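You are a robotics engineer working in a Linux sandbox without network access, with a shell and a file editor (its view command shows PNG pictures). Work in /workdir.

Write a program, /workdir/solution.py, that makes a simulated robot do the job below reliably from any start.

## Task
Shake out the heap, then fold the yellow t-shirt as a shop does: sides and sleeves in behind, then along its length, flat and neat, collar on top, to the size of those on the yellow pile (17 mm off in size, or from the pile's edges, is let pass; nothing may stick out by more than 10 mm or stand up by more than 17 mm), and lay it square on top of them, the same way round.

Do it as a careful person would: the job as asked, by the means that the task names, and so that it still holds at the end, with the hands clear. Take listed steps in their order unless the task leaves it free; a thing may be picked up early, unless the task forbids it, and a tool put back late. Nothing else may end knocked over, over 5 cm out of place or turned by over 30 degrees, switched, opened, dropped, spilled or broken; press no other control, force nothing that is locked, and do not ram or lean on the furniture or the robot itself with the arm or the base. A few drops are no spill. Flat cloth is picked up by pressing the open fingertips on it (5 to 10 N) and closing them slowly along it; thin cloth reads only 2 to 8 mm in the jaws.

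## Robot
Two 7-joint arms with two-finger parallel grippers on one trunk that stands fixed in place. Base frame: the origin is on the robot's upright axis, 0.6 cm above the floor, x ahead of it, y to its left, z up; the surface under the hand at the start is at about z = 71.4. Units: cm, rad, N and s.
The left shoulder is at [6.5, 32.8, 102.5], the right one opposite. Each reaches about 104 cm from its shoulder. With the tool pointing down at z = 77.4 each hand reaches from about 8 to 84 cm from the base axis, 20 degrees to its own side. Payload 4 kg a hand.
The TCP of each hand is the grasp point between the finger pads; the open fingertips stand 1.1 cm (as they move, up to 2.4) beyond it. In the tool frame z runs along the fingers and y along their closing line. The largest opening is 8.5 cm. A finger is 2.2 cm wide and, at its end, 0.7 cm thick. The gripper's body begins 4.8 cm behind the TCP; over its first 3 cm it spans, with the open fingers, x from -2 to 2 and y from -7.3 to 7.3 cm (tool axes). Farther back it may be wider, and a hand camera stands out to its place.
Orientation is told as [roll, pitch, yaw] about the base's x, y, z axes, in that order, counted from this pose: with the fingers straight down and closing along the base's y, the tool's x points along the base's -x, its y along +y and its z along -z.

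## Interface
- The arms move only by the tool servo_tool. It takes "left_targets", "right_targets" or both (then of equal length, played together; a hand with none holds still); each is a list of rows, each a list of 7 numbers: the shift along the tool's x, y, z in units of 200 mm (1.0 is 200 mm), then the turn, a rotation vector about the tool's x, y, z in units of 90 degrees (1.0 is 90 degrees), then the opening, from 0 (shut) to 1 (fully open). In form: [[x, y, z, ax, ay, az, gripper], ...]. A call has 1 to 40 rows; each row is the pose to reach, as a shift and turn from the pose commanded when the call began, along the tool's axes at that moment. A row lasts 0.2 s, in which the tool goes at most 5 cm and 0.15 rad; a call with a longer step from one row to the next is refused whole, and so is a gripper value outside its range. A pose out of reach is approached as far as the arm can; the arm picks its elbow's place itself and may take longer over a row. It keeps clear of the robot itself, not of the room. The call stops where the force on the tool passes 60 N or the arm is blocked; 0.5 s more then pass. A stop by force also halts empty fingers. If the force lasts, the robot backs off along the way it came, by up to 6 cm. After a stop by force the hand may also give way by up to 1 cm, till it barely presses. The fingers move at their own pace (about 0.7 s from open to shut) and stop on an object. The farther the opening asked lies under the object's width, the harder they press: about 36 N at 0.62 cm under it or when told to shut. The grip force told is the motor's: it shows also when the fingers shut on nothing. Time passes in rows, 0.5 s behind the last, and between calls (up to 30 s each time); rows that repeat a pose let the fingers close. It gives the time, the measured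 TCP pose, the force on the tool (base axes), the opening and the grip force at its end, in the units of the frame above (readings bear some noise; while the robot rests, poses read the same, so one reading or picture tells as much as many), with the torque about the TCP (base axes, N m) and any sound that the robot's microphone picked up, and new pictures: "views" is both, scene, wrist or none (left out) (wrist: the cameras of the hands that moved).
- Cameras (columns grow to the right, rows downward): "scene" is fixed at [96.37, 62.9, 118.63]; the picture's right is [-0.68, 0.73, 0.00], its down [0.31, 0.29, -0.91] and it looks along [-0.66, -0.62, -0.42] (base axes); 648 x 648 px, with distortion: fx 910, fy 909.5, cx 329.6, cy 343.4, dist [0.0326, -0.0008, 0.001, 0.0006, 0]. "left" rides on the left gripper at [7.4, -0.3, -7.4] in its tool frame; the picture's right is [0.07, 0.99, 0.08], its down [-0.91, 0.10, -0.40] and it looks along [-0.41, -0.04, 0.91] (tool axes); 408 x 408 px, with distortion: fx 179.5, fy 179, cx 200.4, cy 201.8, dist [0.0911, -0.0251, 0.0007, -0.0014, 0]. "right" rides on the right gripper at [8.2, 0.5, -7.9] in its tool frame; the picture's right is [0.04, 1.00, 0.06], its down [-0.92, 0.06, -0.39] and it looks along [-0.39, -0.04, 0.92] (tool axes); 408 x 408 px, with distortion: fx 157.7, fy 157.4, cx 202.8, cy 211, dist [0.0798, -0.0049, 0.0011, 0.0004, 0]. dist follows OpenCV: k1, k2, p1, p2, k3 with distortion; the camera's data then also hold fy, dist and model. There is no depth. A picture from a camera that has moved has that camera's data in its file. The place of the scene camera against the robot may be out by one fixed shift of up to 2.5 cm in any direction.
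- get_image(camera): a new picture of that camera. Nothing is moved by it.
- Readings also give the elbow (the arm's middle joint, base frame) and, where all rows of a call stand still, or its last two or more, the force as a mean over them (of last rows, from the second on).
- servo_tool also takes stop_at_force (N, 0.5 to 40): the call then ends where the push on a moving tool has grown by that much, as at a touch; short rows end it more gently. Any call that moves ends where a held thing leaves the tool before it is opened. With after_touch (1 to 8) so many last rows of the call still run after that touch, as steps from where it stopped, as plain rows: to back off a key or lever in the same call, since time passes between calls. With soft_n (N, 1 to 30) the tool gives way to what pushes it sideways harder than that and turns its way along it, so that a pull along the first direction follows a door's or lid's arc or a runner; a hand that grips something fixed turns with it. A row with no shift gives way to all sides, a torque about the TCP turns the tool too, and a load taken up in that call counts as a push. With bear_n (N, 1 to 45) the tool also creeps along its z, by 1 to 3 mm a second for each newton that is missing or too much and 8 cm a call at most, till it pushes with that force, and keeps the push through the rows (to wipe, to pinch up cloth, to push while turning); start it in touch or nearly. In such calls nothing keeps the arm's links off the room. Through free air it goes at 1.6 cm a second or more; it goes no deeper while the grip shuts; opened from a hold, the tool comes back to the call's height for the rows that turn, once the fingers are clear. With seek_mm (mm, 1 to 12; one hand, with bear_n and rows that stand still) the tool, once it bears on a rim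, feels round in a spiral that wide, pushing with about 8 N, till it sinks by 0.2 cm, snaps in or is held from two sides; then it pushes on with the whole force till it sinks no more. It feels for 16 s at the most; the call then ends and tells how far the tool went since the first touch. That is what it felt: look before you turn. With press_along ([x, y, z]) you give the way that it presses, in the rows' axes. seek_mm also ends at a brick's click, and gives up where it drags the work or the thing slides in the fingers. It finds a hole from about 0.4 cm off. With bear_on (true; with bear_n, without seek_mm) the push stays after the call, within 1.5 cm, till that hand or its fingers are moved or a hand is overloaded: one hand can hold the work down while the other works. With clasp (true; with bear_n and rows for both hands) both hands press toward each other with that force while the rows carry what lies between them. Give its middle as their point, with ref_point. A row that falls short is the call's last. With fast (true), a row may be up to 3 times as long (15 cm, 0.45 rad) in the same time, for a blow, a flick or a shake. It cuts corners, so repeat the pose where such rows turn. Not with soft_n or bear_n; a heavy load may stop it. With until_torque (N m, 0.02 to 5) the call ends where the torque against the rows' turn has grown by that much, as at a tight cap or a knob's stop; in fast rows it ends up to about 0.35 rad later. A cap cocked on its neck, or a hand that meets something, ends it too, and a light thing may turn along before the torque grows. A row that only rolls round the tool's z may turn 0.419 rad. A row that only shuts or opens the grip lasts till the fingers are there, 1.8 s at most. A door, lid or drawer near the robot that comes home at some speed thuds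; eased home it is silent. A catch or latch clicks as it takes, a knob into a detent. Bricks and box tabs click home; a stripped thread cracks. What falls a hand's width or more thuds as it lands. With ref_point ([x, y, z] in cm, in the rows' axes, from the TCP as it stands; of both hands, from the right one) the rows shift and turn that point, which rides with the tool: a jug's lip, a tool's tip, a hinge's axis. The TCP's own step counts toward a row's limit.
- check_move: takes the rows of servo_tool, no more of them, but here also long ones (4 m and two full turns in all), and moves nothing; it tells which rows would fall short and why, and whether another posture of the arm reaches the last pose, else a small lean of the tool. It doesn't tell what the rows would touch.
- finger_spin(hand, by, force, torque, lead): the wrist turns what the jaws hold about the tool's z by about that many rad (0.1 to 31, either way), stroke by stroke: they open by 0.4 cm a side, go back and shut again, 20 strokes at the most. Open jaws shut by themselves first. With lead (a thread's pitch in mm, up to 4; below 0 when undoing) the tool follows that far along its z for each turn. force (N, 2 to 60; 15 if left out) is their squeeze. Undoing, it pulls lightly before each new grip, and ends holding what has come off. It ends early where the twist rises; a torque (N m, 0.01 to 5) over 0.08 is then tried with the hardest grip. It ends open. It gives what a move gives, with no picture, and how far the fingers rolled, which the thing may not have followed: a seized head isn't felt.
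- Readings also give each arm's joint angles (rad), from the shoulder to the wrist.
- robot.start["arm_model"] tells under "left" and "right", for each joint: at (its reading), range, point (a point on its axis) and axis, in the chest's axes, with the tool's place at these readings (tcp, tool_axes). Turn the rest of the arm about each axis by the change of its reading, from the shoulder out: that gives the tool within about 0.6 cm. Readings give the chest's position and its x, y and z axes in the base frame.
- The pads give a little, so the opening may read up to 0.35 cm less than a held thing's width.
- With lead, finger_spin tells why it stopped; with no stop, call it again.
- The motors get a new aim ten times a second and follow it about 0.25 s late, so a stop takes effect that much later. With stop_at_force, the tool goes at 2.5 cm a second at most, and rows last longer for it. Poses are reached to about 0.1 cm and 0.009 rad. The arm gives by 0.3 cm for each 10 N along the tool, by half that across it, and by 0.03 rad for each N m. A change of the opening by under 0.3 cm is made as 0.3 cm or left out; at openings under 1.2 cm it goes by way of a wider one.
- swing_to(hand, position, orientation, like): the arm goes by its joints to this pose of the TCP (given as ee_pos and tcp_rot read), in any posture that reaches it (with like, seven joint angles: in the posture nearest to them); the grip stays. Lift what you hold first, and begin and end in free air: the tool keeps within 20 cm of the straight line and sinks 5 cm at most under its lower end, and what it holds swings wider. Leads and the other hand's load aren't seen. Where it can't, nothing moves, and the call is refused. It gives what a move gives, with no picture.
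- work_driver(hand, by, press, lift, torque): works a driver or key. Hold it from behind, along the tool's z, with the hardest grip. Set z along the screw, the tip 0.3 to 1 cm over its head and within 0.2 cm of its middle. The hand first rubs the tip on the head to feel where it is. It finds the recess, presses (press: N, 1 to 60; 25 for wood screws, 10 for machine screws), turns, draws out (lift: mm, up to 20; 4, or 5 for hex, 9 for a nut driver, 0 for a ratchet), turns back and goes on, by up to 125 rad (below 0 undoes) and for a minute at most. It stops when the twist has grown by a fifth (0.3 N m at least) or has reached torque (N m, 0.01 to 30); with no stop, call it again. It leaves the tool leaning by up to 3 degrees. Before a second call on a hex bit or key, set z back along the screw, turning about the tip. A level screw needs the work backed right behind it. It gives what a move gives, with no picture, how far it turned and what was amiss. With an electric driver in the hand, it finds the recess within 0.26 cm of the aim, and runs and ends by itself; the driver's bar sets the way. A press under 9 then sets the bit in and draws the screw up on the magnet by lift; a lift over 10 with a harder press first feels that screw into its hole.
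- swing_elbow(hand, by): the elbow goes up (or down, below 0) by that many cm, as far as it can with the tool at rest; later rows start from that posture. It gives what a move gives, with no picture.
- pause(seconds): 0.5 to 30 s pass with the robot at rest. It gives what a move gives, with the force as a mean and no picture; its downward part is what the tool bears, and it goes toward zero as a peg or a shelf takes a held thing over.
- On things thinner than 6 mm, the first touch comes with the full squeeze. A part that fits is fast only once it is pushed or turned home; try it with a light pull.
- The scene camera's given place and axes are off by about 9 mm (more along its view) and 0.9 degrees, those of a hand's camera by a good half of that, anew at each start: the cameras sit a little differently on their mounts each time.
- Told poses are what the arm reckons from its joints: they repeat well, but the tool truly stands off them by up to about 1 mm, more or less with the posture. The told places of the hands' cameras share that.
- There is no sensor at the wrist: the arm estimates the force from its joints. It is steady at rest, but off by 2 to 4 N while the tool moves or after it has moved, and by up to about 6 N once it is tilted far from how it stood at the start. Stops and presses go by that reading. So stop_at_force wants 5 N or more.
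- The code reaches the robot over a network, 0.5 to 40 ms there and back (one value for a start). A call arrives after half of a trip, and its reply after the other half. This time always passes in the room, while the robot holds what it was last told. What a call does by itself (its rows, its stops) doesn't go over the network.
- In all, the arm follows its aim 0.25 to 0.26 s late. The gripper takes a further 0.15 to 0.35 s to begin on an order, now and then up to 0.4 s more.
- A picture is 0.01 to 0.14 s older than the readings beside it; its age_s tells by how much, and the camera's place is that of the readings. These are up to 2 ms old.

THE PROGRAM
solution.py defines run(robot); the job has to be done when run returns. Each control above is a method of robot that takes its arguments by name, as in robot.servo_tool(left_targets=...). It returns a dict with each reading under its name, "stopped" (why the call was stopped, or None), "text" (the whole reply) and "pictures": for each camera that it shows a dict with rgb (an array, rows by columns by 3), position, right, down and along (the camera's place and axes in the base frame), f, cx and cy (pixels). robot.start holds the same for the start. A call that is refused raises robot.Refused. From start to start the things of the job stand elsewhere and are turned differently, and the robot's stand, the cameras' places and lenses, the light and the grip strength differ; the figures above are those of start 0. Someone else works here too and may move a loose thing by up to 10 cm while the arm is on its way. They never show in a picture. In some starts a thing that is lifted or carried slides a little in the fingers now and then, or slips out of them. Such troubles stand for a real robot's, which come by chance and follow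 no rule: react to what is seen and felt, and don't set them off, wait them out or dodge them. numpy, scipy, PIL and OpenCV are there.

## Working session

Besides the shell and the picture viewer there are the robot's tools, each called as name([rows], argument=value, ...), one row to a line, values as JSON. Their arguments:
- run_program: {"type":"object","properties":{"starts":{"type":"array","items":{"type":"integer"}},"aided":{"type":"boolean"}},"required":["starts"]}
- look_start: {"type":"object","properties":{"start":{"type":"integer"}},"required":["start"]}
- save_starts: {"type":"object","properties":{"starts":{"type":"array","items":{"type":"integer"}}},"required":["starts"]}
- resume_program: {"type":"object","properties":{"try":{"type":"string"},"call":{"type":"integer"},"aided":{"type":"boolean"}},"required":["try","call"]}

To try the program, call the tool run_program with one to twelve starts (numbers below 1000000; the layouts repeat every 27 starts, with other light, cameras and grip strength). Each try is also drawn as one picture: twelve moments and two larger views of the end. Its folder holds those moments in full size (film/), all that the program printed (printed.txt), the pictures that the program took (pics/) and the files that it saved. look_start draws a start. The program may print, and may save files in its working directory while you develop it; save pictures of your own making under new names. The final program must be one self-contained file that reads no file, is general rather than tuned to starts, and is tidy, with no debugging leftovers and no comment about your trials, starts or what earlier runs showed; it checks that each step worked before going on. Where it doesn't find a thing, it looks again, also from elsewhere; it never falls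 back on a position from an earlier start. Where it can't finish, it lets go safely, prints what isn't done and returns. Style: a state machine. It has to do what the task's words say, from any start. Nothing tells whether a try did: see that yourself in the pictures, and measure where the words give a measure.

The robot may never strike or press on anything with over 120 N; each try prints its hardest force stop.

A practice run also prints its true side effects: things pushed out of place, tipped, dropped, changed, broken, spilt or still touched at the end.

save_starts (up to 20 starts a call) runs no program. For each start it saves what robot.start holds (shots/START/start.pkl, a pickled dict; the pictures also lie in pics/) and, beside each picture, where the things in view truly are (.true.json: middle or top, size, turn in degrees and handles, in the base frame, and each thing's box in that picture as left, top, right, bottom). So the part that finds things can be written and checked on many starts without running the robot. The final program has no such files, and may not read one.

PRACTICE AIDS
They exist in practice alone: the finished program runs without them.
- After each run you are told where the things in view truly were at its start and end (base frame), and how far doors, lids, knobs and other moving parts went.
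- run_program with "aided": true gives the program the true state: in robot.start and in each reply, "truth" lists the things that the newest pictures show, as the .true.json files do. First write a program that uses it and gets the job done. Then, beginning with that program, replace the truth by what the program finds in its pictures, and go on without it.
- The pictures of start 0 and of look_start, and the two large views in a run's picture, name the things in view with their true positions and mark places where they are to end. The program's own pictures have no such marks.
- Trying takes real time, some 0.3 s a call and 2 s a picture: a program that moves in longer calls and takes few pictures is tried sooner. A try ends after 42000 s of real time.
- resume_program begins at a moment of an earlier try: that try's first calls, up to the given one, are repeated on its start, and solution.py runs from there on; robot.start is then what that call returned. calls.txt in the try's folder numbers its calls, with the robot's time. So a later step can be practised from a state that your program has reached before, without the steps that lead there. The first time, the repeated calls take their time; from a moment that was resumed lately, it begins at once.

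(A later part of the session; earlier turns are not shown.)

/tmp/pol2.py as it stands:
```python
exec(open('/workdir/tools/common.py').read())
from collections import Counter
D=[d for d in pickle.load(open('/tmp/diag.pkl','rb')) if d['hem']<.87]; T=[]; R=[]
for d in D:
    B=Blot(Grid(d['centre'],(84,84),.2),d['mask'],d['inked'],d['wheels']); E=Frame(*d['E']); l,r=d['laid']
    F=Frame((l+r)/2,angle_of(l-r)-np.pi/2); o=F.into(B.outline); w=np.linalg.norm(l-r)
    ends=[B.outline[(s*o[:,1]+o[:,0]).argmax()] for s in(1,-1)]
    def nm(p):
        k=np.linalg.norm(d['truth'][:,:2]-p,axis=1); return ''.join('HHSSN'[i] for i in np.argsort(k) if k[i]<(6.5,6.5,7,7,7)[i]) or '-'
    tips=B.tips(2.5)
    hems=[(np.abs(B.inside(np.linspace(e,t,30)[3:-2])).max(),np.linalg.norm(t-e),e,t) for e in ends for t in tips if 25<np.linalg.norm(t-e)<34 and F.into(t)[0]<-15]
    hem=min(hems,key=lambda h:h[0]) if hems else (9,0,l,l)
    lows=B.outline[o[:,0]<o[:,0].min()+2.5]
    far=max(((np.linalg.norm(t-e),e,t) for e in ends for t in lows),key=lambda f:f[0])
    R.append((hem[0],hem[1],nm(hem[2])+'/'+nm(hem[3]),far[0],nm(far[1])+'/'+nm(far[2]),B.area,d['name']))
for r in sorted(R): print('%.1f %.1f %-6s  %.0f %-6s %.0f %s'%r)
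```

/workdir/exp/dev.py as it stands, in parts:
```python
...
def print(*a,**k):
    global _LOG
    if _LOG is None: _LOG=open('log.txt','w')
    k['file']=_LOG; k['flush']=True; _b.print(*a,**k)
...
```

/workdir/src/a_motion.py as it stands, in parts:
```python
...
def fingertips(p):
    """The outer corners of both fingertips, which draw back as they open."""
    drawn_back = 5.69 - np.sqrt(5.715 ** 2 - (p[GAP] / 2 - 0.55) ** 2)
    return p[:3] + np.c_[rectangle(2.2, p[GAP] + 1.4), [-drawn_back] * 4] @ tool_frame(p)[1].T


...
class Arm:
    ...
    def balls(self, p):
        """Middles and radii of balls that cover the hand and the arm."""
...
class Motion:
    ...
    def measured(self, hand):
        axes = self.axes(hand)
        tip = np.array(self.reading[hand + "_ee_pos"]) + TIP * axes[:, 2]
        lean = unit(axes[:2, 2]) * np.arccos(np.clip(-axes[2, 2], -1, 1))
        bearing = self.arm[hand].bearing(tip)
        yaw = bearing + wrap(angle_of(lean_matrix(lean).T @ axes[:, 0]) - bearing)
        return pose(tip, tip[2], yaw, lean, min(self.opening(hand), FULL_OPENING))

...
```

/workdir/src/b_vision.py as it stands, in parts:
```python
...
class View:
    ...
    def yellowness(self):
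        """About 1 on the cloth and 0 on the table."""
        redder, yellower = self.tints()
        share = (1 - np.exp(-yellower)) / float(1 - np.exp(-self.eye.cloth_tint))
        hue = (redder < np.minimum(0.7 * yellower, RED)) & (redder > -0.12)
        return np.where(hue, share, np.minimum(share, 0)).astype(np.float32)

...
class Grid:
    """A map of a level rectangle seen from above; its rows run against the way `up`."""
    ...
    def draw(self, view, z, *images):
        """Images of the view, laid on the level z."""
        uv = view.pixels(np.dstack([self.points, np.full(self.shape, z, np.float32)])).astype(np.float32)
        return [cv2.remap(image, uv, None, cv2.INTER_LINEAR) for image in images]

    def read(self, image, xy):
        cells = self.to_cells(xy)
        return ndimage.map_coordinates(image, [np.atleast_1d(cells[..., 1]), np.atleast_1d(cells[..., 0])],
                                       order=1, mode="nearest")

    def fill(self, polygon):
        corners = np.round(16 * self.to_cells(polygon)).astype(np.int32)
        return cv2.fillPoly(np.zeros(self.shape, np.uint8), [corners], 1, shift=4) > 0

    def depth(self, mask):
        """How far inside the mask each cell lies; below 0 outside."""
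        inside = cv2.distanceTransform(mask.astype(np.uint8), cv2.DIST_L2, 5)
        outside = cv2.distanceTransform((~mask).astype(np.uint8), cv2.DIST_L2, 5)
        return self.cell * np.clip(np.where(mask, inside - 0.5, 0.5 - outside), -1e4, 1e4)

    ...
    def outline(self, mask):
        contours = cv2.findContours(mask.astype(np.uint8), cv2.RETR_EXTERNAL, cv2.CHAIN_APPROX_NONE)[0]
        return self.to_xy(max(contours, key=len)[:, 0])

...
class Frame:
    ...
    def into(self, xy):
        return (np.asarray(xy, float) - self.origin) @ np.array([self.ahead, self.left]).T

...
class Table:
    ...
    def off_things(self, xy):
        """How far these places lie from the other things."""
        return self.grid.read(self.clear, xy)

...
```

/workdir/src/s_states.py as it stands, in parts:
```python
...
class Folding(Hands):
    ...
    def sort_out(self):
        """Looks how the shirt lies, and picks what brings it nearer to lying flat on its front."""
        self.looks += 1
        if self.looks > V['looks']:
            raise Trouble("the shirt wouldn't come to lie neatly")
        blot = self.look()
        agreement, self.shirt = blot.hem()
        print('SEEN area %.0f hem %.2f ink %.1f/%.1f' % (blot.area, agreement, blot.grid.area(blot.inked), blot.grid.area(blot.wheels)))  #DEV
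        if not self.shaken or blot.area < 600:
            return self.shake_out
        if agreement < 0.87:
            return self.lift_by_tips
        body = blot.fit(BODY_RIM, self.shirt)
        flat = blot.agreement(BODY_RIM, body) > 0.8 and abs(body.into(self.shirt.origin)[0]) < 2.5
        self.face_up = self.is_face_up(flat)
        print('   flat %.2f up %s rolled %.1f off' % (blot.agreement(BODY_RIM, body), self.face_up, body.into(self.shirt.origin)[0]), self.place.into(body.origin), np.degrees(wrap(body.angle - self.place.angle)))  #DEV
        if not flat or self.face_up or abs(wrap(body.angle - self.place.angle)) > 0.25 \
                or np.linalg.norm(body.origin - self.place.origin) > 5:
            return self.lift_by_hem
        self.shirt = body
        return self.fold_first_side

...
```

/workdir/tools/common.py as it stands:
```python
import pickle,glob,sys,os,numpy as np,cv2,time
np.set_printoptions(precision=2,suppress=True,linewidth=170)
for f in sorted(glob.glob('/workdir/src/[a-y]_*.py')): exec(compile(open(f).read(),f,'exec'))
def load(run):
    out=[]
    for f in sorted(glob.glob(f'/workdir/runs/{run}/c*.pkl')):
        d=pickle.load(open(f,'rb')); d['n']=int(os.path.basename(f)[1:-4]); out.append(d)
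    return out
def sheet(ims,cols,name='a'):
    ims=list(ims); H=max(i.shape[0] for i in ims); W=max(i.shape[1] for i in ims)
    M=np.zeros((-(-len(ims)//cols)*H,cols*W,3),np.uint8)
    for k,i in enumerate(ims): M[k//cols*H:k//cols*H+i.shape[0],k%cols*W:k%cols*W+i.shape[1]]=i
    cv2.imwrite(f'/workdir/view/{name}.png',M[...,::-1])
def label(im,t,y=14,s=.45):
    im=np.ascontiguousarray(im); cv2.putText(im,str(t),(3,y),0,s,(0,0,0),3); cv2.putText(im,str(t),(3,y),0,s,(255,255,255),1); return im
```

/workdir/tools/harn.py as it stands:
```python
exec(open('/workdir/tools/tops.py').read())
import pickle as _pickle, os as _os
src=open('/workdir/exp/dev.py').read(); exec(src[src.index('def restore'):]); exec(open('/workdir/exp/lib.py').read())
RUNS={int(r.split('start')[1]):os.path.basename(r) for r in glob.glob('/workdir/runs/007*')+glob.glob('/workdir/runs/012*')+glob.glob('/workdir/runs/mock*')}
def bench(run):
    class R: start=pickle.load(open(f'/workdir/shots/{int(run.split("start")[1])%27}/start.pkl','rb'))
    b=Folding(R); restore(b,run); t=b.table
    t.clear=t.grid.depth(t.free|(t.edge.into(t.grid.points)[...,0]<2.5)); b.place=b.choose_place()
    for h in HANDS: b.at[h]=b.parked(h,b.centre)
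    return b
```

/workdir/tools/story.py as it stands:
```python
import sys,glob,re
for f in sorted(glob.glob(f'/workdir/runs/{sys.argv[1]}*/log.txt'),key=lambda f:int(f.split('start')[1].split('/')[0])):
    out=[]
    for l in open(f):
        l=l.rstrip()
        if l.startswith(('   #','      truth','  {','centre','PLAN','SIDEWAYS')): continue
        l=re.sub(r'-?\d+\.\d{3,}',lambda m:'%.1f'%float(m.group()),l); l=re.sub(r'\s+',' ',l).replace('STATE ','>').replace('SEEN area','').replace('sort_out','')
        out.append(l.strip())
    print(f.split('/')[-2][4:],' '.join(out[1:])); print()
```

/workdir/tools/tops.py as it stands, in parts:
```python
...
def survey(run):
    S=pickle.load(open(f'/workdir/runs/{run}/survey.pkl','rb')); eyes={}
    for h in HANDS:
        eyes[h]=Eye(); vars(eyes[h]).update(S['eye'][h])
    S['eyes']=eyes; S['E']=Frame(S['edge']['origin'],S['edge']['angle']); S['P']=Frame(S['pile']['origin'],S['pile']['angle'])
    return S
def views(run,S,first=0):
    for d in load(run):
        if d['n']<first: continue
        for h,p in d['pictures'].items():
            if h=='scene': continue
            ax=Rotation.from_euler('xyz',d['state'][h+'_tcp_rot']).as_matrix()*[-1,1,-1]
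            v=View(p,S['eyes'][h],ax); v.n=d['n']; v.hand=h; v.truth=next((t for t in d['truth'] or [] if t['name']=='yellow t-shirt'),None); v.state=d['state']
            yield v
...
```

```bash
cd /workdir && cat > tools/stereo.py <<'E'
exec(open('/workdir/tools/tops.py').read())
import re
def relief(views, grid, levels, s1=.6,s2=2.5,win=1.0):
    textures=[]
    for v in views:
        g=np.log(v.rgb[...,:2].mean(2,dtype=np.float32)+4)
        t=cv2.GaussianBlur(g,(0,0),s1)-cv2.GaussianBlur(g,(0,0),s2)
        textures.append(t/np.sqrt(cv2.GaussianBlur(t*t,(0,0),3)+1e-5))
    sc=[]
    blur=lambda a: cv2.GaussianBlur(a,(0,0),win/grid.cell)
    for z in levels:
        T=[grid.draw(v,z,t)[0] for v,t in zip(views,textures)]
        sc.append(np.mean([blur(a*b)/np.sqrt(blur(a*a)*blur(b*b)+1e-6) for a,b in combinations(T,2)],0))
    sc=np.array(sc); return levels[sc.argmax(0)],sc.max(0)
if __name__=='__main__':
    T=[]
    for run in sys.argv[1:]:
        S=survey(run)
        for n in re.findall(r'STATE check (\d+)',open(f'/workdir/runs/{run}/log.txt').read()):
            V=[v for v in views(run,S,int(n)) if v.n<=int(n)+10]
            if len(V)<3: continue
            G=Grid(S['P'].origin,(28,24),.25,S['P'].angle); H,Q=relief(V,G,S['z']+np.arange(3.5,11.5,.1)); H-=S['z']
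            ins=np.all([G.depth(G.fill(G.outline(G.draw(v,S['z']+6,v.yellowness())[0]>.55)))>1.2 for v in V],0)
            ok=ins&(Q>.35); h=H[ok]
            print(run,n,'true %.1f'%(V[0].truth['top_z']-S['z']),'ok %.2f'%(ok.sum()/ins.sum()),'q %.2f'%np.median(Q[ins]),np.percentile(h,[5,50,90,97,99,100]))
            im=cv2.applyColorMap(np.clip((H-5)*255/4,0,255).astype('u1'),cv2.COLORMAP_JET)[...,::-1]*ok[...,None]
            G2=Grid(S['P'].origin,(28,24),.125,S['P'].angle); rgb=G2.draw(V[0],S['z']+6.5,V[0].rgb)[0]
            T.append(label(np.hstack([rgb,cv2.resize(im,None,fx=2,fy=2,interpolation=0)]),f"{run} {V[0].truth['top_z']-S['z']:.1f}"))
    sheet(T,4)
E
python3 tools/stereo.py 019_start{15,16,22,24,25,31,35,36} 02{0,1,2}_start36
```

```text
019_start15 243 true 9.6 ok 1.00 q 0.85 [5.1 7.6 9.3 9.6 9.7 9.8]
019_start15 470 true 8.0 ok 1.00 q 0.85 [6.2 7.1 7.6 7.8 7.9 8. ]
019_start16 303 true 10.4 ok 1.00 q 0.75 [ 5.5   6.3   9.65 10.2  10.4  10.7 ]
019_start22 330 true 7.5 ok 1.00 q 0.78 [5.9  6.9  7.5  7.75 7.8  7.9 ]
019_start24 417 true 8.4 ok 1.00 q 0.82 [5.9 6.9 7.8 8.  8.1 8.2]
019_start25 241 true 8.2 ok 1.00 q 0.78 [6.3 7.2 7.8 8.3 8.5 8.6]
019_start31 322 true 9.5 ok 1.00 q 0.77 [5.8 8.2 9.4 9.7 9.8 9.8]
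019_start35 334 true 7.5 ok 1.00 q 0.88 [5.9 6.7 7.3 7.5 7.6 7.7]
019_start36 217 true 7.7 ok 1.00 q 0.87 [6.1 7.2 7.9 8.  8.1 8.2]
020_start36 21 true 7.8 ok 1.00 q 0.86 [6.3  7.   7.8  8.02 8.1  8.2 ]
021_start36 21 true 7.6 ok 1.00 q 0.87 [6.  6.9 7.5 7.8 7.9 7.9]
022_start36 21 true 8.0 ok 1.00 q 0.86 [6.1 6.9 8.1 8.2 8.3 8.3]
```

View /workdir/view/a.png

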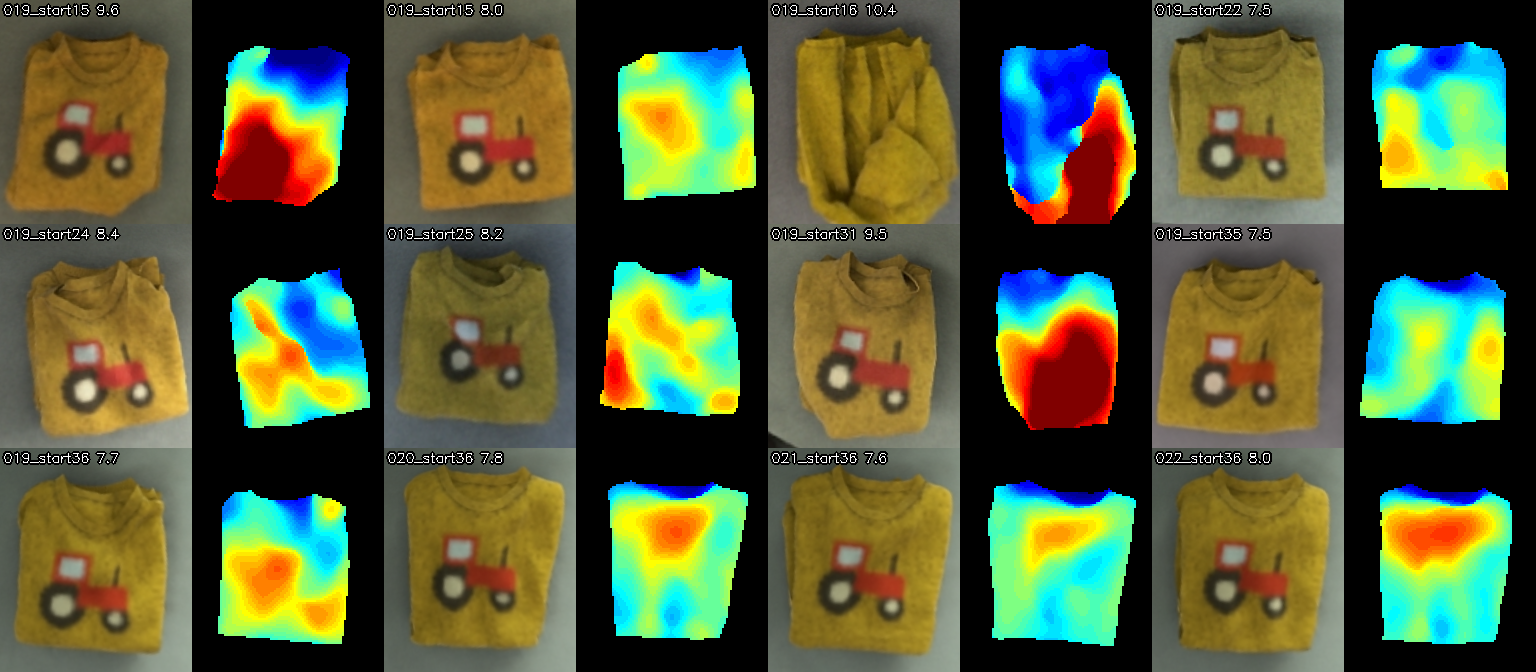

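```bash
cd /workdir && python3 tools/story.py 019 | sed -E 's/\[\([^]]*\]//g; s/END -?[0-9]+ [0-9]+//g; s/lift_by_//g; s/fold_//g; s/(>[a-z_]*) [0-9]+/\1/g; s/ink //g; s/ +/ /g' | cut -c1-1300; python3 /tmp/pol2.py | awk '{printf "%s %s %s %s %s %s | ", $1,$2,$3,$4,$5,$6; if(NR%4==0) print ""}'
```

```text
start11 > 308 hem 0.00 0.0/0.0 >shake_out >spread WIDTH 49.3 > 839 hem 0.67 0.0/0.0 >tips >spread WIDTH 50.4 > 612 hem 0.50 0.0/0.0 >tips >spread WIDTH 38.8 > 1350 hem 0.74 0.0/0.0 >tips >spread WIDTH 50.8 > 1031 hem 0.67 0.0/0.0 >tips >spread WIDTH 50.0 > 1142 hem 1.00 0.0/0.0 flat 0.69 up True rolled 9.5 off [51.5 -5.43] 177.0 >hem > 1476 hem 1.00 0.0/0.0 flat 0.97 up False rolled -0.1 off [0.14 1.52] 0.7 >first_side SIDE 0.9 >second_side second_side: a hand didn't get to its place >recover > 317 hem 0.00 0.0/0.0 >shake_out >spread WIDTH 46.0 > 1136 hem 1.00 0.0/0.0 flat 0.57 up True rolled 8.6 off [47.6 -0.05] -177.3 >hem > 1525 hem 1.00 58.1/7.3 flat 1.00 up True rolled -0.2 off [ 0.7 -0.01] -0.9 >hem > 1003 hem 1.00 0.0/0.0 flat 0.77 up False rolled 11.4 off [22.4 25.94] -86.6 >hem hem: a hand didn't get to its place >recover > : the shirt wouldn't come to lie neatly >finish DONE False

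start15 > 346 hem 0.00 0.0/0.0 >shake_out >spread WIDTH 46.0 > 589 hem 0.00 0.0/0.0 >shake_out >spread WIDTH 46.4 > 1063 hem 0.99 0.0/0.0 flat 0.65 up True rolled 11.1 off [47.79 -9.82] 169.4 >hem > 1502 hem 1.00 0.0/0.0 flat 1.00 up False rolled -0.0 off [-0.21 0.73] 0.9 >first_side SIDE 1.0 >second_side STRIP 43.3 18.1 0.3 >length >draw_from_edge PACKET 22.9 18.6 0.5 >stack PACKET 22.8 18.3 0.3 >check RESULT [-1.26 0.69] -5.9 23.8 17.8 2.1 0.9 66.6 [-3.53 1.21] >take_back take_back: the shirt didn't lie neatly on the pile >recover > 278 hem 0.00 64.8/0.8 >shake_out >spread WIDTH 43.0 > 722 hem 0.57 0.0/0.0 >tips >spread WIDTH 43.4 > 1013 hem 0.70 0.0/0.0 >tips >spread WIDTH 50.9 > 960 hem 0.65 0.0/0.0 >tips >spread WIDTH 48.8 > 1090 hem 0.98 0.0/0.0 flat 0.63 up True rolled 10.3 off [51.77 2.7 ] -175.1 >hem > 1491 hem 1.00 0.0/0.0 flat 1.00 up False rolled 0.0 off [-0.77 0.68] -1.7 >first_side SIDE 1.0 >second_side STRIP 44.1 18.8 0.4 >length >draw_from_edge PACKET 22.5 19.1 0.5 >stack PACKET 22.3 18.9 0.2 >check RESULT [-0.26 -0.15] 1.7 21.2 19.5 1.0 0.5 66.2 [-3.37 0.62] >finish DONE True

start16 > 292 hem 0.00 0.0/0.0 >shake_out >spread WIDTH 50.2 > 1042 hem 0.00 43.9/4.4 >tips >spread WIDTH 49.5 > 1132 hem 1.00 0.0/0.0 flat 0.66 up True rolled 8.7 off [48.3 -4.59] 175.4 >hem > 1503 hem 1.00 51.5/4.6 flat 0.98 up True rolled -0.3 off [1.06 0.65] 1.5 >hem MISSED ['right'] > 881 hem 0.86 0.0/0.0 >tips >spread WIDTH 50.7 > 911 hem 0.60 0.0/0.0 >tips >spread WIDTH 45.2 > 1132 hem 1.00 0.0/0.0 flat 0.70 up True rolled 9.5 off [49.59 -1.11] -178.0 >hem > 1494 hem 1.00 0.0/0.0 flat 0.98 up False rolled -0.2 off [ 1.93 -0.27] -2.2 >first_side SIDE 1.0 >second_side STRIP 44.2 18.4 0.2 >length >draw_from_edge PACKET 21.9 18.2 0.2 >stack PACKET 21.6 18.1 0.3 >check RESULT [-3.14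 -1.22] 6.8 28.4 18.6 6.2 1.0 0.0 False >take_back take_back: the shirt didn't lie neatly on the pile >recover > 233 hem 0.00 0.0/0.0 >shake_out >spread WIDTH 32.6 > 892 hem 0.63 0.0/0.0 >tips >spread WIDTH 51.0 > 1130 hem 1.00 0.0/0.0 flat 0.71 up True rolled 9.4 off [49.34 -5.38] 165.6 >hem > : the shirt wouldn't come to lie neatly >finish DONE False

start18 > 295 hem 0.00 0.0/0.0 >shake_out >spread WIDTH 49.4 > 1043 hem 1.00 14.5/0.0 flat 0.55 up False rolled 11.6 off [46.61 0.07] 179.2 >hem > 1058 hem 0.92 0.0/0.0 flat 0.57 up False rolled 10.8 off [21.99 26.06] -87.2 >hem hem: a hand didn't get to its place >recover > 260 hem 0.00 0.0/0.0 >shake_out shake_out: a hand didn't get to its place >recover > 254 hem 0.00 0.0/0.0 >shake_out MISSED ['left'] shake_out: a hand didn't get to its place >recover > 247 hem 0.00 0.0/0.0 >shake_out >spread WIDTH 46.8 > 794 hem 0.71 0.0/0.0 >tips >spread WIDTH 42.2 > 841 hem 0.75 0.0/0.0 >tips MISSED ['right'] MISSED ['right'] MISSED ['right'] tips: a pinch took no cloth >recover > 300 hem 0.00 15.3/5.6 >shake_out >spread WIDTH 47.5 > 949 hem 0.70 52.8/6.6 >tips >spread WIDTH 49.9 > 857 hem 0.75 16.9/3.0 >tips MISSED ['right'] MISSED ['right'] MISSED ['right'] tips: a pinch took no cloth >recover > : the shirt wouldn't come to lie neatly >finish DONE False

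start19 > 327 hem 0.00 0.0/0.0 >shake_out >spread WIDTH 45.8 > 866 hem 0.65 0.0/0.0 >tips >spread WIDTH 50.5 > 987 hem 0.00 21.8/1.6 >tips >spread WIDTH 50.8 > 991 hem 0.92 11.2/0.0 flat 0.43 up False rolled 11.9 off [48.92 -0.15] -178.3 >hem > 1011 hem 0.76 0.0/0.0 >tips >spread spread: the cloth slipped out of a hand >recover > 328 hem 0.00 0.0/0.0 >shake_out >spread WIDTH 49.6 > 736 hem 0.78 0.0/0.0 >tips >spread WIDTH 47.3 > 659 hem 0.72 0.0/0.0 >tips >shake_out >spread WIDTH 50.1 > 709 hem 0.72 0.0/0.0 >tips >spread WIDTH 44.2 > 485 hem 0.63 0.0/0.0 >shake_out >spread WIDTH 51.0 > 972 hem 0.00 0.0/0.0 >tips >spread WIDTH 51.0 > : the shirt wouldn't come to lie neatly >finish DONE False

start22 > 351 hem 0.00 24.9/4.8 >shake_out >spread WIDTH 50.3 > 928 hem 0.54 0.0/0.0 >tips >spread WIDTH 47.1 > 858 hem 0.73 0.0/0.0 >tips >spread WIDTH 51.8 > 621 hem 0.71 0.0/0.0 >tips >spread WIDTH 49.9 > 551 hem 0.44 0.0/0.0 >shake_out >spread WIDTH 43.8 > 791 hem 0.00 0.0/0.0 >tips >spread WIDTH 49.6 > 1058 hem 1.00 0.0/0.0 flat 0.54 up True rolled 11.0 off [48.9 -0.97] 174.0 >hem > 1486 hem 1.00 0.0/0.0 flat 1.00 up False rolled -0.0 off [-0.89 0.71] -0.6 >first_side SIDE 1.0 >second_side MISSED ['left'] STRIP 43.5 17.8 0.4 >length >draw_from_edge PACKET 22.2 19.0 0.6 >stack PACKET 22.3 19.0 0.5 >check RESULT [-0.32 0.04] 3.2 22.5 18.9 0.8 0.4 57.1 [-4.27 1.12] >finish DONE True

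start23 > 292 hem 0.00 0.0/0.0 >shake_out >spread WIDTH 42.9 > 834 hem 0.48 0.0/0.0 >tips MISSED ['left'] MISSED ['left'] >spread WIDTH 41.6 > 718 hem 0.00 0.0/0.0 >tips >spread WIDTH 45.2 > 640 hem 0.68 0.0/0.0 >tips >shake_out MISSED ['left'] MISSED ['right'] >spread WIDTH 43.1 > 739 hem 0.48 3.2/0.8 >tips >spread WIDTH 42.1 > 1079 hem 0.66 0.0/0.0 >tips MISSED ['left'] >spread WIDTH 45.3 > 900 hem 0.73 0.0/0.0 >tips >spread WIDTH 47.1 > 992 hem 0.60 27.5/2.6 >tips >spread WIDTH 45.2 > 1105 hem 1.00 0.0/0.0 flat 0.66 up True rolled 9.5 off [48.42 -1.77] 173.2 >hem > 1461 hem 1.00 53.6/7.0 flat 1.00 up True rolled -0.1 off [ 0.22 -0.89] 0.1 >hem MISSED ['right'] > 1065 hem 0.00 0.0/0.0 >tips >spread WIDTH 41.8 > : the shirt wouldn't come to lie neatly >finish DONE False

start24 > 294 hem 0.00 0.0/0.0 >shake_out >spread WIDTH 51.2 spread: the cloth slipped out of a hand >recover > 390 hem 0.00 0.0/0.0 >shake_out >spread WIDTH 45.3 > 836 hem 0.78 0.0/0.0 >tips >spread WIDTH 49.1 > 763 hem 0.62 0.0/0.0 >tips >spread WIDTH 44.7 > 713 hem 0.77 0.0/0.0 >tips >spread WIDTH 48.8 > 553 hem 0.67 0.0/0.0 >shake_out >spread WIDTH 49.1 > 821 hem 0.58 0.0/0.0 >tips >spread WIDTH 44.7 > 528 hem 0.48 0.0/0.0 >shake_out >spread WIDTH 46.9 > 1109 hem 1.00 49.8/10.5 flat 0.63 up True rolled 10.9 off [49.37 3.14] -174.8 >hem > 1467 hem 1.00 0.0/0.0 flat 0.95 up False rolled -0.1 off [-0.01 0.07] -0.2 >first_side SIDE 1.0 >second_side STRIP 44.1 18.1 0.3 >length >draw_from_edge PACKET 22.0 18.5 0.5 >stack PACKET 22.4 18.4 0.4 >check RESULT [-0.28 -0.5 ] 7.9 22.5 18.8 2.0 0.5 65.7 [-4.35 -0.2 ] >take_back take_back: the shirt didn't lie neatly on the pile >recover > 274 hem 0.00 38.0/9.0 >shake_out >spread WIDTH 49.5 > : the shirt wouldn't come to lie neatly >finish DONE False

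start25 > 294 hem 0.00 0.0/0.0 >shake_out >spread WIDTH 50.2 > 1026 hem 0.00 47.3/5.0 >tips >spread WIDTH 51.9 > 1068 hem 1.00 5.1/0.0 flat 0.57 up False rolled 9.6 off [48.96 1.03] -178.5 >hem > 909 hem 0.98 0.0/0.0 flat 0.55 up False rolled 14.2 off [20.12 28.3 ] -78.9 >hem > 1369 hem 1.00 0.0/0.0 flat 0.99 up False rolled -0.3 off [0.36 0.12] -0.9 >first_side SIDE 1.0 >second_side STRIP 44.2 19.2 0.3 >length MISSED ['left'] >draw_from_edge PACKET 22.8 19.4 0.5 >stack PACKET 22.9 18.9 0.5 >check RESULT [-0.06 0.24] 0.3 22.4 19.0 1.3 0.8 49.7 [-2.16 0.06] >finish DONE True

start31 > 279 hem 0.00 13.8/6.0 >shake_out >spread spread: the cloth slipped out of a hand >recover > 280 hem 0.00 0.0/0.0 >shake_out shake_out: the cloth slipped out of a hand >recover > 280 hem 0.00 0.0/0.0 >shake_out >spread WIDTH 46.6 > 817 hem 0.80 0.0/0.0 >tips >spread WIDTH 46.8 > 909 hem 0.69 20.4/1.6 >tips >spread WIDTH 47.2 > 1109 hem 1.00 0.0/0.0 flat 0.64 up True rolled 10.1 off [52.65 -2.68] 175.0 >hem > 1461 hem 0.98 63.2/9.6 flat 1.00 up True rolled 0.3 off [-2.43 -0.57] 1.7 >hem > 965 hem 0.99 0.0/0.0 flat 0.64 up False rolled 12.1 off [21.26 30.84] -89.5 >hem > 1472 hem 1.00 0.0/0.0 flat 1.00 up False rolled -0.1 off [ 0.52 -0.24] 1.5 >first_side SIDE 1.0 >second_side STRIP 44.2 17.7 0.6 >length >draw_from_edge PACKET 22.8 18.1 0.3 >stack PACKET 23.3 18.0 0.4 >check RESULT [-1.07 -0.11] 1.8 24.0 17.3 2.0 0.4 74.4 [-4.32 0.22] >take_back take_back: the shirt didn't lie neatly on the pile >recover > 290 hem 0.00 44.8/1.4 >shake_out >spread WIDTH 46.0 > 1080 hem 1.00 10.5/0.0 flat 0.65 up False rolled 11.5 off [51.54 -4.17] 172.8 >hem > : the shirt wouldn't come to lie neatly >finish DONE False

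start35 > 365 hem 0.00 0.0/0.0 >shake_out >spread WIDTH 48.7 > 1065 hem 1.00 0.0/0.0 flat 0.54 up True rolled 10.5 off [47.58 -1.03] 178.3 >hem > 1465 hem 1.00 0.0/0.0 flat 0.97 up False rolled -0.1 off [-0.01 0.21] -1.0 >first_side SIDE 1.0 >second_side STRIP 43.1 16.5 1.9 second_side: the second side doesn't lie neatly >recover > 725 hem 0.00 0.0/0.0 >tips >spread WIDTH 49.2 > 714 hem 0.00 0.0/0.0 >tips >spread WIDTH 46.7 > 1050 hem 0.64 0.0/0.0 >tips >spread WIDTH 51.6 > 949 hem 0.00 0.0/0.0 >tips >spread WIDTH 49.3 > 1084 hem 1.00 0.0/0.0 flat 0.55 up True rolled 9.4 off [48.48 -0.05] -180.0 >hem > 1406 hem 1.00 0.0/0.0 flat 0.96 up False rolled 0.0 off [0.28 0.17] 1.0 >first_side SIDE 1.0 >second_side STRIP 43.4 19.4 0.3 >length >draw_from_edge PACKET 21.7 19.6 0.8 >stack PACKET 23.0 19.0 0.5 >check RESULT [-0.56 0.71] -2.9 22.5 19.5 2.0 0.6 55.1 [-4.01 2.03] >take_back take_back: the shirt didn't lie neatly on the pile >recover > 204 hem 0.00 2.1/0.0 >shake_out >spread WIDTH 49.0 > 1076 hem 0.64 47.5/7.4 >tips >spread WIDTH 49.4 > : the shirt wouldn't come to lie neatly >finish DONE False

start36 > 343 hem 0.00 0.0/0.0 >shake_out >spread WIDTH 48.3 > 814 hem 0.00 0.0/0.0 >tips >spread WIDTH 49.2 > 1096 hem 1.00 0.0/0.0 flat 0.62 up True rolled 10.0 off [48.98 2.05] 179.0 >hem > 1448 hem 1.00 0.0/0.0 flat 0.99 up False rolled -0.2 off [0.47 0.49] -2.2 >first_side SIDE 1.0 >second_side STRIP 43.2 17.4 1.5 >length >draw_from_edge PACKET 21.9 18.0 0.9 >stack PACKET 22.4 17.8 1.0 >check RESULT [-0.55 0.58] -0.6 22.4 18.4 1.1 0.5 66.5 [-4.33 1.79] >finish DONE True

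0.3 29.2 H/H 44 N/H 858 | 0.4 29.3 H/H 45 N/H 982 | 0.6 29.3 H/H 42 N/H 853 | 0.7 27.3 H/H 48 H/S 1013 | 
0.8 33.8 H/S 36 H/S 659 | 0.9 27.1 H/H 46 H/- 1358 | 0.9 29.6 H/H 40 N/H 756 | 0.9 28.1 H/H 42 N/H 760 | 
1.0 30.5 H/H 42 -/H 817 | 1.0 29.7 H/H 37 S/H 621 | 1.1 30.6 H/H 36 S/H 713 | 1.2 27.8 H/H 47 H/- 1350 | 
1.3 28.7 H/- 41 N/H 892 | 1.3 31.9 H/H 43 N/H 857 | 1.4 32.3 H/SH 37 -/SH 709 | 1.6 31.0 -/- 41 N/- 900 | 
1.6 31.0 H/H 39 N/H 664 | 1.7 28.5 H/HS 37 -/HS 708 | 1.7 31.2 H/H 49 H/S 1050 | 1.8 28.6 H/H 45 -/H 672 | 
1.8 29.2 H/HS 33 S/HS 553 | 1.9 27.0 H/H 41 -/H 763 | 1.9 30.3 H/SH 42 -/SH 821 | 1.9 29.5 H/S 33 H/S 640 | 
1.9 26.0 S/N 45 S/S 892 | 2.0 33.8 H/S 37 -/S 736 | 2.0 30.8 H/SH 44 H/S 528 | 2.1 32.5 H/SH 39 S/SH 803 | 
2.1 29.0 S/NH 48 S/S 836 | 2.1 33.4 H/S 47 H/- 485 | 2.1 30.5 -/- 42 N/- 841 | 2.1 27.5 H/H 43 N/H 838 | 
2.1 29.0 S/N 48 S/S 996 | 2.2 26.5 H/- 45 S/S 949 | 2.3 27.0 S/N 45 S/S 928 | 2.3 27.0 H/H 42 N/H 866 | 
2.3 32.1 H/SH 37 -/HS 759 | 2.4 25.5 H/- 46 S/S 917 | 2.4 27.4 S/N 41 S/S 791 | 2.4 29.7 H/H 44 N/H 912 | 
2.5 26.3 S/N 46 S/S 827 | 2.5 26.5 H/S 41 S/S 777 | 2.5 29.4 -/S 39 -/S 794 | 2.5 30.6 -/- 44 -/S 1079 | 
2.6 31.9 N/S 44 H/S 1035 | 2.6 31.3 H/HS 37 -/HS 739 | 2.6 28.1 S/N 47 S/S 1049 | 2.7 25.1 H/H 42 S/S 841 | 
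2.7 25.3 H/- 48 S/S 909 | 2.7 29.1 N/S 36 H/SS 739 | 2.7 30.9 S/N 49 S/S 949 | 2.8 33.0 -/S 46 S/S 892 | 
2.8 26.5 H/- 49 S/S 1093 | 2.8 29.0 H/S 43 S/S 861 | 2.8 28.8 H/S 48 S/S 899 | 2.8 29.2 S/N 48 S/S 1026 | 
2.9 32.7 S/N 50 S/S 1055 | 2.9 25.4 H/- 48 S/S 972 | 2.9 32.9 H/SH 37 -/HS 714 | 2.9 25.7 H/- 49 S/S 1076 | 
2.9 31.2 -/- 37 NS/H 714 | 3.0 25.4 H/- 46 S/S 973 | 3.0 28.6 S/N 47 S/S 933 | 3.0 32.8 H/S 48 S/S 972 | 
3.2 25.1 H/- 50 S/S 1103 | 3.2 33.9 H/S 50 S/S 1049 | 3.3 27.4 S/N 45 S/S 911 | 3.3 33.2 H/S 48 S/S 960 | 
3.3 33.8 H/S 48 S/S 1031 | 3.3 29.1 H/SH 35 H/- 551 | 3.4 27.1 H/S 47 S/S 900 | 3.4 30.3 H/S 47 S/S 817 | 
3.5 31.8 N/S 38 HH/S 718 | 3.5 30.2 H/H 40 -/H 839 | 3.5 33.3 H/S 36 H/S 787 | 3.6 28.2 S/N 45 S/S 992 | 
3.7 28.5 S/N 46 S/S 881 | 3.7 30.9 S/HN 48 S/S 814 | 3.7 27.0 S/N 45 S/S 855 | 4.0 28.0 N/SS 40 -/SS 722 | 
4.0 29.5 N/S 42 N/H 834 | 4.1 28.9 S/NH 47 S/S 791 | 4.1 31.5 H/S 49 S/S 917 | 4.2 27.3 H/HS 36 S/H 589 | 
4.3 30.3 S/N 48 S/S 987 | 4.3 29.5 -/S 36 -/S 711 | 4.3 28.8 H/HS 37 S/H 612 | 4.6 32.9 H/S 49 S/S 1136 | 
4.7 29.7 S/H 32 S/H 569 | 4.9 31.5 H/S 45 S/S 1042 | 6.6 29.0 H/S 42 S/S 760 | 9.0 0.0 H/H 45 H/S 835 | 
9.0 0.0 H/H 46 H/S 895 | 9.0 0.0 N/N 41 N/H 692 | 9.0 0.0 S/S 41 S/S 873 | 9.0 0.0 S/S 42 S/S 836 | 
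```

```bash
cd /workdir && cat tools/joints.py; grep -n "STATE" runs/019_start18/log.txt | head -14 | tr '\n' ' '; python3 tools/joints.py 019_start18 85 150 | cut -c1-220
```

```text
exec(open('/workdir/tools/harn.py').read())
run=sys.argv[1]; lo,hi=map(int,sys.argv[2:4]); b=bench(run)
print(b.arm['left'].limits,b.arm['left'].shoulder,b.arm['left'].upper,b.arm['left'].fore,b.arm['left'].hand)
for d in load(run):
    if lo<=d['n']<=hi:
        b.reading=d['state']; o=[]
        for h in HANDS:
            p=b.measured(h); o+=[p[:3].round(0),np.array(d['state'][h+'_joint angles']),b.arm[h].joints(p)[[0,1,4,5]] if b.arm[h].joints(p) is not None else None,'|']
        print(d['n'],*o)
2:STATE survey 0 70:STATE sort_out 51 78:STATE shake_out 55 113:STATE spread 84 128:STATE sort_out 96 137:STATE lift_by_hem 100 157:STATE sort_out 112 166:STATE lift_by_hem 116 180:STATE recover 125 186:STATE sort_out 130 194:STATE shake_out 134 218:STATE recover 153 225:STATE sort_out 159 233:STATE shake_out 163 [3.05 2.2  3.05 2.53 3.05 2.04 3.05] [  6.01  33.01 102.47] 42.070924639232736 31.44058046537945 30.95004684972222
99 [ 53.  30. 115.] [ 0.17  0.4   0.19  0.96 -0.07  1.8  -0.22] [0.07 0.4  0.01 1.79] | [ 48. -35. 105.] [ 0.48  0.31  0.73  1.48 -0.2   1.44  0.21] [-0.04  0.27  0.    1.42] |
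100 [ 53.  30. 115.] [ 0.17  0.4   0.19  0.96 -0.07  1.8  -0.22] [0.07 0.4  0.01 1.79] | [ 48. -35. 105.] [ 0.48  0.31  0.73  1.48 -0.2   1.44  0.21] [-0.04  0.27  0.    1.42] |
105 [42. 42. 73.] [-0.76  0.81 -0.72  2.14  1.06  0.56  1.16] [-0.26  0.65 -0.04  0.3 ] | [47. 14. 73.] [ 1.12  1.07  0.56  1.19 -0.6   1.01 -1.09] [ 0.86  1.02 -0.01  0.91] |
107 [ 37.  37. 121.] [-1.82 -0.47 -0.86  1.41 -0.51  1.83  0.51] [-0.06 -0.15  0.05  1.65] | [ 64.  45. 122.] [ 0.86  1.05  0.38  0.24 -0.93  0.74 -0.3 ] None |
109 [43. 14. 73.] [-1.92 -1.11 -1.84  2.25 -1.68  1.06  1.31] [ 0.47  0.64  0.15 -0.07] | [70. 21. 73.] [ 0.78  1.36  0.49  0.47 -0.6   0.99  0.55] [ 0.69  1.35 -0.05  0.95] |
112 [42. 12. 77.] [-1.81 -1.02 -1.76  2.23 -1.54  1.04  1.16] [0.54 0.53 0.12 0.06] | [72. 20. 77.] [ 0.77  1.29  0.52  0.52 -0.63  0.98  0.59] [ 0.66  1.28 -0.06  0.93] |
115 [ 53.  30. 115.] [-2.56 -0.65 -1.71  0.92 -0.72  2.    0.25] [0.06 0.4  0.   1.8 ] | [ 48. -35. 104.] [ 0.64  0.36  0.97  1.49 -0.29  1.45  0.3 ] [-0.04  0.27  0.01  1.41] |
116 [ 53.  30. 115.] [-2.56 -0.65 -1.71  0.92 -0.72  2.    0.25] [0.06 0.4  0.   1.8 ] | [ 48. -35. 104.] [ 0.64  0.36  0.97  1.49 -0.29  1.45  0.3 ] [-0.04  0.27  0.01  1.41] |
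121 [71. 22. 73.] [-2.79 -1.21 -2.52  0.85 -0.58  1.25 -0.73] [0.18 1.15 0.02 1.16] | [44. 13. 73.] [ 1.21  1.04  0.68  1.33 -0.74  1.   -0.58] [ 0.87  0.96 -0.03  0.84] |
123 [ 39.  42. 120.] [-2.81 -0.27 -1.89  1.14 -0.47  2.02 -1.04] [-0.47  0.13 -0.23  1.9 ] | [ 45.  14. 121.] [ 0.82  0.67  0.28  0.35 -0.43  1.88  0.97] None |
133 [ 53.  30. 115.] [-2.56 -0.65 -1.69  0.92 -0.72  2.01  0.27] [0.06 0.4  0.   1.81] | [ 48. -35. 104.] [ 0.53  0.31  0.8   1.5  -0.23  1.43  0.24] [-0.05  0.26 -0.01  1.4 ] |
134 [ 53.  30. 115.] [-2.56 -0.65 -1.69  0.92 -0.72  2.01  0.27] [0.06 0.4  0.   1.81] | [ 48. -35. 104.] [ 0.53  0.31  0.8   1.5  -0.23  1.43  0.24] [-0.05  0.26 -0.01  1.4 ] |
139 [74. 41. 73.] [-2.98 -1.36 -2.01  0.75 -1.06  1.42  0.48] [-0.1   1.19  0.04  1.18] | [ 48. -35. 105.] [ 0.52  0.31  0.81  1.5  -0.23  1.43  0.24] [-0.06  0.26 -0.01  1.4 ] |
145 [50. 53. 89.] [-2.93 -0.89 -1.82  1.55 -0.87  1.4   0.76] [-0.43  0.53 -0.    1.03] | [ 51.  17. 107.] [ 0.98  0.81  0.55  0.54 -0.44  1.64 -0.47] [ 0.84  0.8  -0.    1.61] |
150 [50. 53. 89.] [-2.94 -0.89 -1.82  1.55 -0.87  1.4   0.76] [-0.43  0.53 -0.    1.03] | [54. 16. 73.] [ 0.94  1.22  0.51  0.79 -0.55  1.21 -0.42] [ 0.78  1.19 -0.03  1.15] |
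```

```bash
cd /workdir && cat tools/moved.py | head -30; python3 tools/moved.py 019 | cut -c1-400; cat tools/pinches.py
```

```text
exec(open('/workdir/tools/common.py').read())
import re
for f in sorted(glob.glob(f'/workdir/runs/{sys.argv[1]}*/log.txt')):
    run=f.split('/')[-2]; st=[(int(m[2]),m[1]) for m in re.finditer(r'STATE (\w+) (\d+)',open(f).read())]; last={}
    for d in load(run):
        T=d['truth'] or []
        for t in T:
            if t['name'] in('yellow t-shirt','brandy flask'): continue
            k=(t['name'],round(t['centre'][2]/1.0) if 'folded' in t['name'] else 0); c=np.array(t['centre'])
            if k in last and np.linalg.norm(c-last[k][1])>.25: print(run,k,last[k][0],'->',d['n'],c-last[k][1],[s for i,(n,s) in enumerate(st) if n<d['n'] and (i+1==len(st) or st[i+1][0]>last[k][0])])
            last[k]=(d['n'],c)
019_start11 ('folded yellow t-shirt', 76) 122 -> 143 [-2.4  0.5  0. ] ['lift_by_tips', 'spread', 'sort_out']
019_start11 ('folded yellow t-shirt', 73) 166 -> 171 [-0.1 -0.3  0. ] ['lift_by_tips']
019_start11 ('folded yellow t-shirt', 76) 166 -> 171 [-0.4 -0.7  0. ] ['lift_by_tips']
019_start15 ('folded yellow t-shirt', 73) 316 -> 337 [-1.2 -1.   0. ] ['spread', 'sort_out', 'lift_by_tips']
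019_start15 ('folded yellow t-shirt', 76) 316 -> 358 [-1.  -1.3  0. ] ['spread', 'sort_out', 'lift_by_tips', 'spread', 'sort_out', 'lift_by_tips']
019_start18 ('embroidered towel', 0) 121 -> 139 [-0.2  0.1 -0.4] ['lift_by_hem', 'recover', 'sort_out', 'shake_out']
019_start18 ('folded yellow t-shirt', 76) 305 -> 326 [-0.8 -0.9  0. ] ['spread', 'sort_out', 'lift_by_tips']
019_start24 ('folded yellow t-shirt', 76) 148 -> 153 [-0.2 -0.2  0. ] ['lift_by_tips']
019_start24 ('folded yellow t-shirt', 74) 170 -> 175 [-0.2 -0.2  0. ] ['lift_by_tips']
019_start24 ('folded yellow t-shirt', 76) 170 -> 175 [-0.5 -0.4  0. ] ['lift_by_tips']
019_start31 ('embroidered towel', 0) 270 -> 280 [ 0.1  0.1 -0.5] ['fold_second_side', 'fold_length']
019_start35 ('folded yellow t-shirt', 74) 202 -> 223 [-0.7  0.   0. ] ['spread', 'sort_out', 'lift_by_tips']
exec(open('/workdir/tools/tops.py').read())
import re
want=sys.argv[2:] 
for f in sorted(glob.glob(f'/workdir/runs/{sys.argv[1]}*/log.txt'),key=lambda f:int(f.split('start')[1].split('/')[0])):
    run=f.split('/')[-2]; S=survey(run); C={}; st=None
    for l in open(f):
        if l.startswith('STATE'): st=l.split()[1]
        m=re.match(r'   #(\d+) ',l)
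        if m: C[int(m[1])]=(st,'bear_n' in l,{h:(np.array(eval(p)),np.array(eval(F)),float(o)) for h,p,F,o in re.findall(r'\| (\w) (\[.*?\]) F(\[.*?\]) o=([-\d.]+)',l)})
    for n,(st,bear,R) in C.items():
        p=f'/workdir/runs/{run}/c{n+2:03d}.pkl'
        if bear and os.path.exists(p) and (not want or st in want):
            s=pickle.load(open(p,'rb'))['state']; out=[]
            for h in R:
                H='left' if h=='l' else 'right'; ax=Rotation.from_euler('xyz',s[H+'_tcp_rot']).as_matrix()*[-1,1,-1]; g=R[h][2]
                db=5.69-np.sqrt(5.715**2-(g/2-.55)**2); T=R[h][0]+np.c_[rectangle(2.2,g+1.4),[TIP-db]*4]@ax.T; zz=T[:,2]-S['z']
                try: out.append('%s lean %.2f dF %4.1f z %5.2f %5.2f o %.2f>%s'%(h,np.arccos(-ax[2,2]),-(R[h][1]-C[n-1][2][h][1])@ax[:,2],*sorted([min(zz[0],zz[3]),min(zz[1],zz[2])]),C[n+1][2][h][2],next(('%.2f'%C[k][2][h][2] for k in range(n+3,n+5) if k in C and h in C[k][2]),'-')))
                except KeyError: pass
            print('%2s %3d %-12s'%(run.split('start')[1],n,st),' | '.join(out))
```

```bash
cd /workdir && cat tools/harn.py; cat > /tmp/n.py <<'E'
exec(open('/workdir/tools/harn.py').read())
import re
for st,n in ((11,171),(24,153),(24,175),(15,337),(18,326),(35,223),(11,127),(15,316),(18,305),(35,202)):
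    run=f'019_start{st}'; b=bench(run)
    try: d=pickle.load(open(f'/workdir/runs/{run}/c{n:03d}.pkl','rb'))
    except: print(st,n,'none'); continue
    b.reading=dict(d['state']); L=open(f'/workdir/runs/{run}/log.txt').read()
    l=re.search(r'   #%d .*'%(n-2),L)[0]; m=re.search(r'\| r (\[.*?\]) F(\[.*?\]) o=([-\d.]+)',l)
    b.reading['right_ee_pos']=eval(m[1]); b.reading['right_opening']=float(m[3]); p=b.measured('right')
    mids,rad=b.arm['right'].balls(p); q=np.abs(b.pile.into(mids[:,:2]))-(11.45,9.45); dist=np.linalg.norm(np.maximum(np.c_[q,mids[:,2]-b.z-4.15],0),axis=1)-rad
    print(st,n,'bear' in l,m[2],'tips',b.pile.into(fingertips(p)[:,:2]).round(1).tolist(),'z %.1f'%(fingertips(p)[:,2].min()-b.z),'off',b.table.off_things(fingertips(p)[:,:2]).min().round(1),'lean',p[4:6],'balls',dist[:8].round(1))
E
python3 /tmp/n.py
```

```text
exec(open('/workdir/tools/tops.py').read())
import pickle as _pickle, os as _os
src=open('/workdir/exp/dev.py').read(); exec(src[src.index('def restore'):]); exec(open('/workdir/exp/lib.py').read())
RUNS={int(r.split('start')[1]):os.path.basename(r) for r in glob.glob('/workdir/runs/007*')+glob.glob('/workdir/runs/012*')+glob.glob('/workdir/runs/mock*')}
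def bench(run):
    class R: start=pickle.load(open(f'/workdir/shots/{int(run.split("start")[1])%27}/start.pkl','rb'))
    b=Folding(R); restore(b,run); t=b.table
    t.clear=t.grid.depth(t.free|(t.edge.into(t.grid.points)[...,0]<2.5)); b.place=b.choose_place()
    for h in HANDS: b.at[h]=b.parked(h,b.centre)
    return b
11 171 True [-1.5, -1.1, 5.8] tips [[5.6, 10.6], [4.7, 15.8], [2.6, 15.5], [3.5, 10.2]] z 0.0 off 0.4 lean [0.25 0.06] balls [-0.9  4.1  1.7  6.2  6.  11.2  3.8  4.4]
24 153 True [-4.6, 0.9, 7.3] tips [[13.9, 5.3], [16.4, 10.0], [14.6, 11.1], [12.0, 6.3]] z 0.2 off 1.1 lean [0.26 0.  ] balls [-0.8  1.9  1.8  4.1  7.8 11.5  3.9  4.2]
24 175 True [-3.8, -0.1, 6.9] tips [[13.4, 4.1], [16.0, 8.6], [14.2, 9.7], [11.6, 5.2]] z 0.1 off 0.5 lean [ 0.26 -0.01] balls [-1.2  1.3  1.8  3.3  7.4 11.3  3.7  4.1]
15 337 True [-0.8, -2.1, 5.0] tips [[4.4, 13.3], [-0.8, 14.3], [-1.2, 12.5], [4.0, 11.5]] z 0.3 off 1.2 lean [0.13 0.58] balls [-0.1  0.8  1.1  1.3  7.5 10.8  1.2  2.7]
18 326 True [-2.5, -0.3, 5.7] tips [[13.2, 5.5], [15.5, 10.2], [13.7, 11.1], [11.3, 6.5]] z 0.2 off 0.9 lean [0.31 0.02] balls [-1.6  1.   1.8  3.7  7.3 11.3  3.7  4.1]
35 223 True [-3.3, -2.7, 7.6] tips [[10.7, 11.8], [6.0, 14.2], [5.0, 12.3], [9.7, 9.9]] z 0.0 off 1.1 lean [0.19 0.24] balls [-1.   1.3  1.6  2.5  7.5 11.2  3.3  3.9]
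11 127 True [2.4, -1.5, 7.8] tips [[7.2, 12.5], [2.3, 14.3], [1.7, 12.7], [6.6, 10.9]] z 0.9 off 1.3 lean [0.26 0.65] balls [-0.9  0.8  1.3  1.6  7.7 10.9  0.8  2.7]
15 316 True [0.4, -1.3, 4.7] tips [[-8.0, 16.2], [-12.9, 14.4], [-12.2, 12.5], [-7.3, 14.3]] z 0.1 off 3.4 lean [-0.06  0.35] balls [ 3.2  1.6  3.3  2.3  9.2 11.7  3.1  3.9]Traceback (most recent call last):
  File "/tmp/n.py", line 9, in <module>
    b.reading['right_ee_pos']=eval(m[1]); b.reading['right_opening']=float(m[3]); p=b.measured('right')
                                   ~^^^
TypeError: 'NoneType' object is not subscriptable
```

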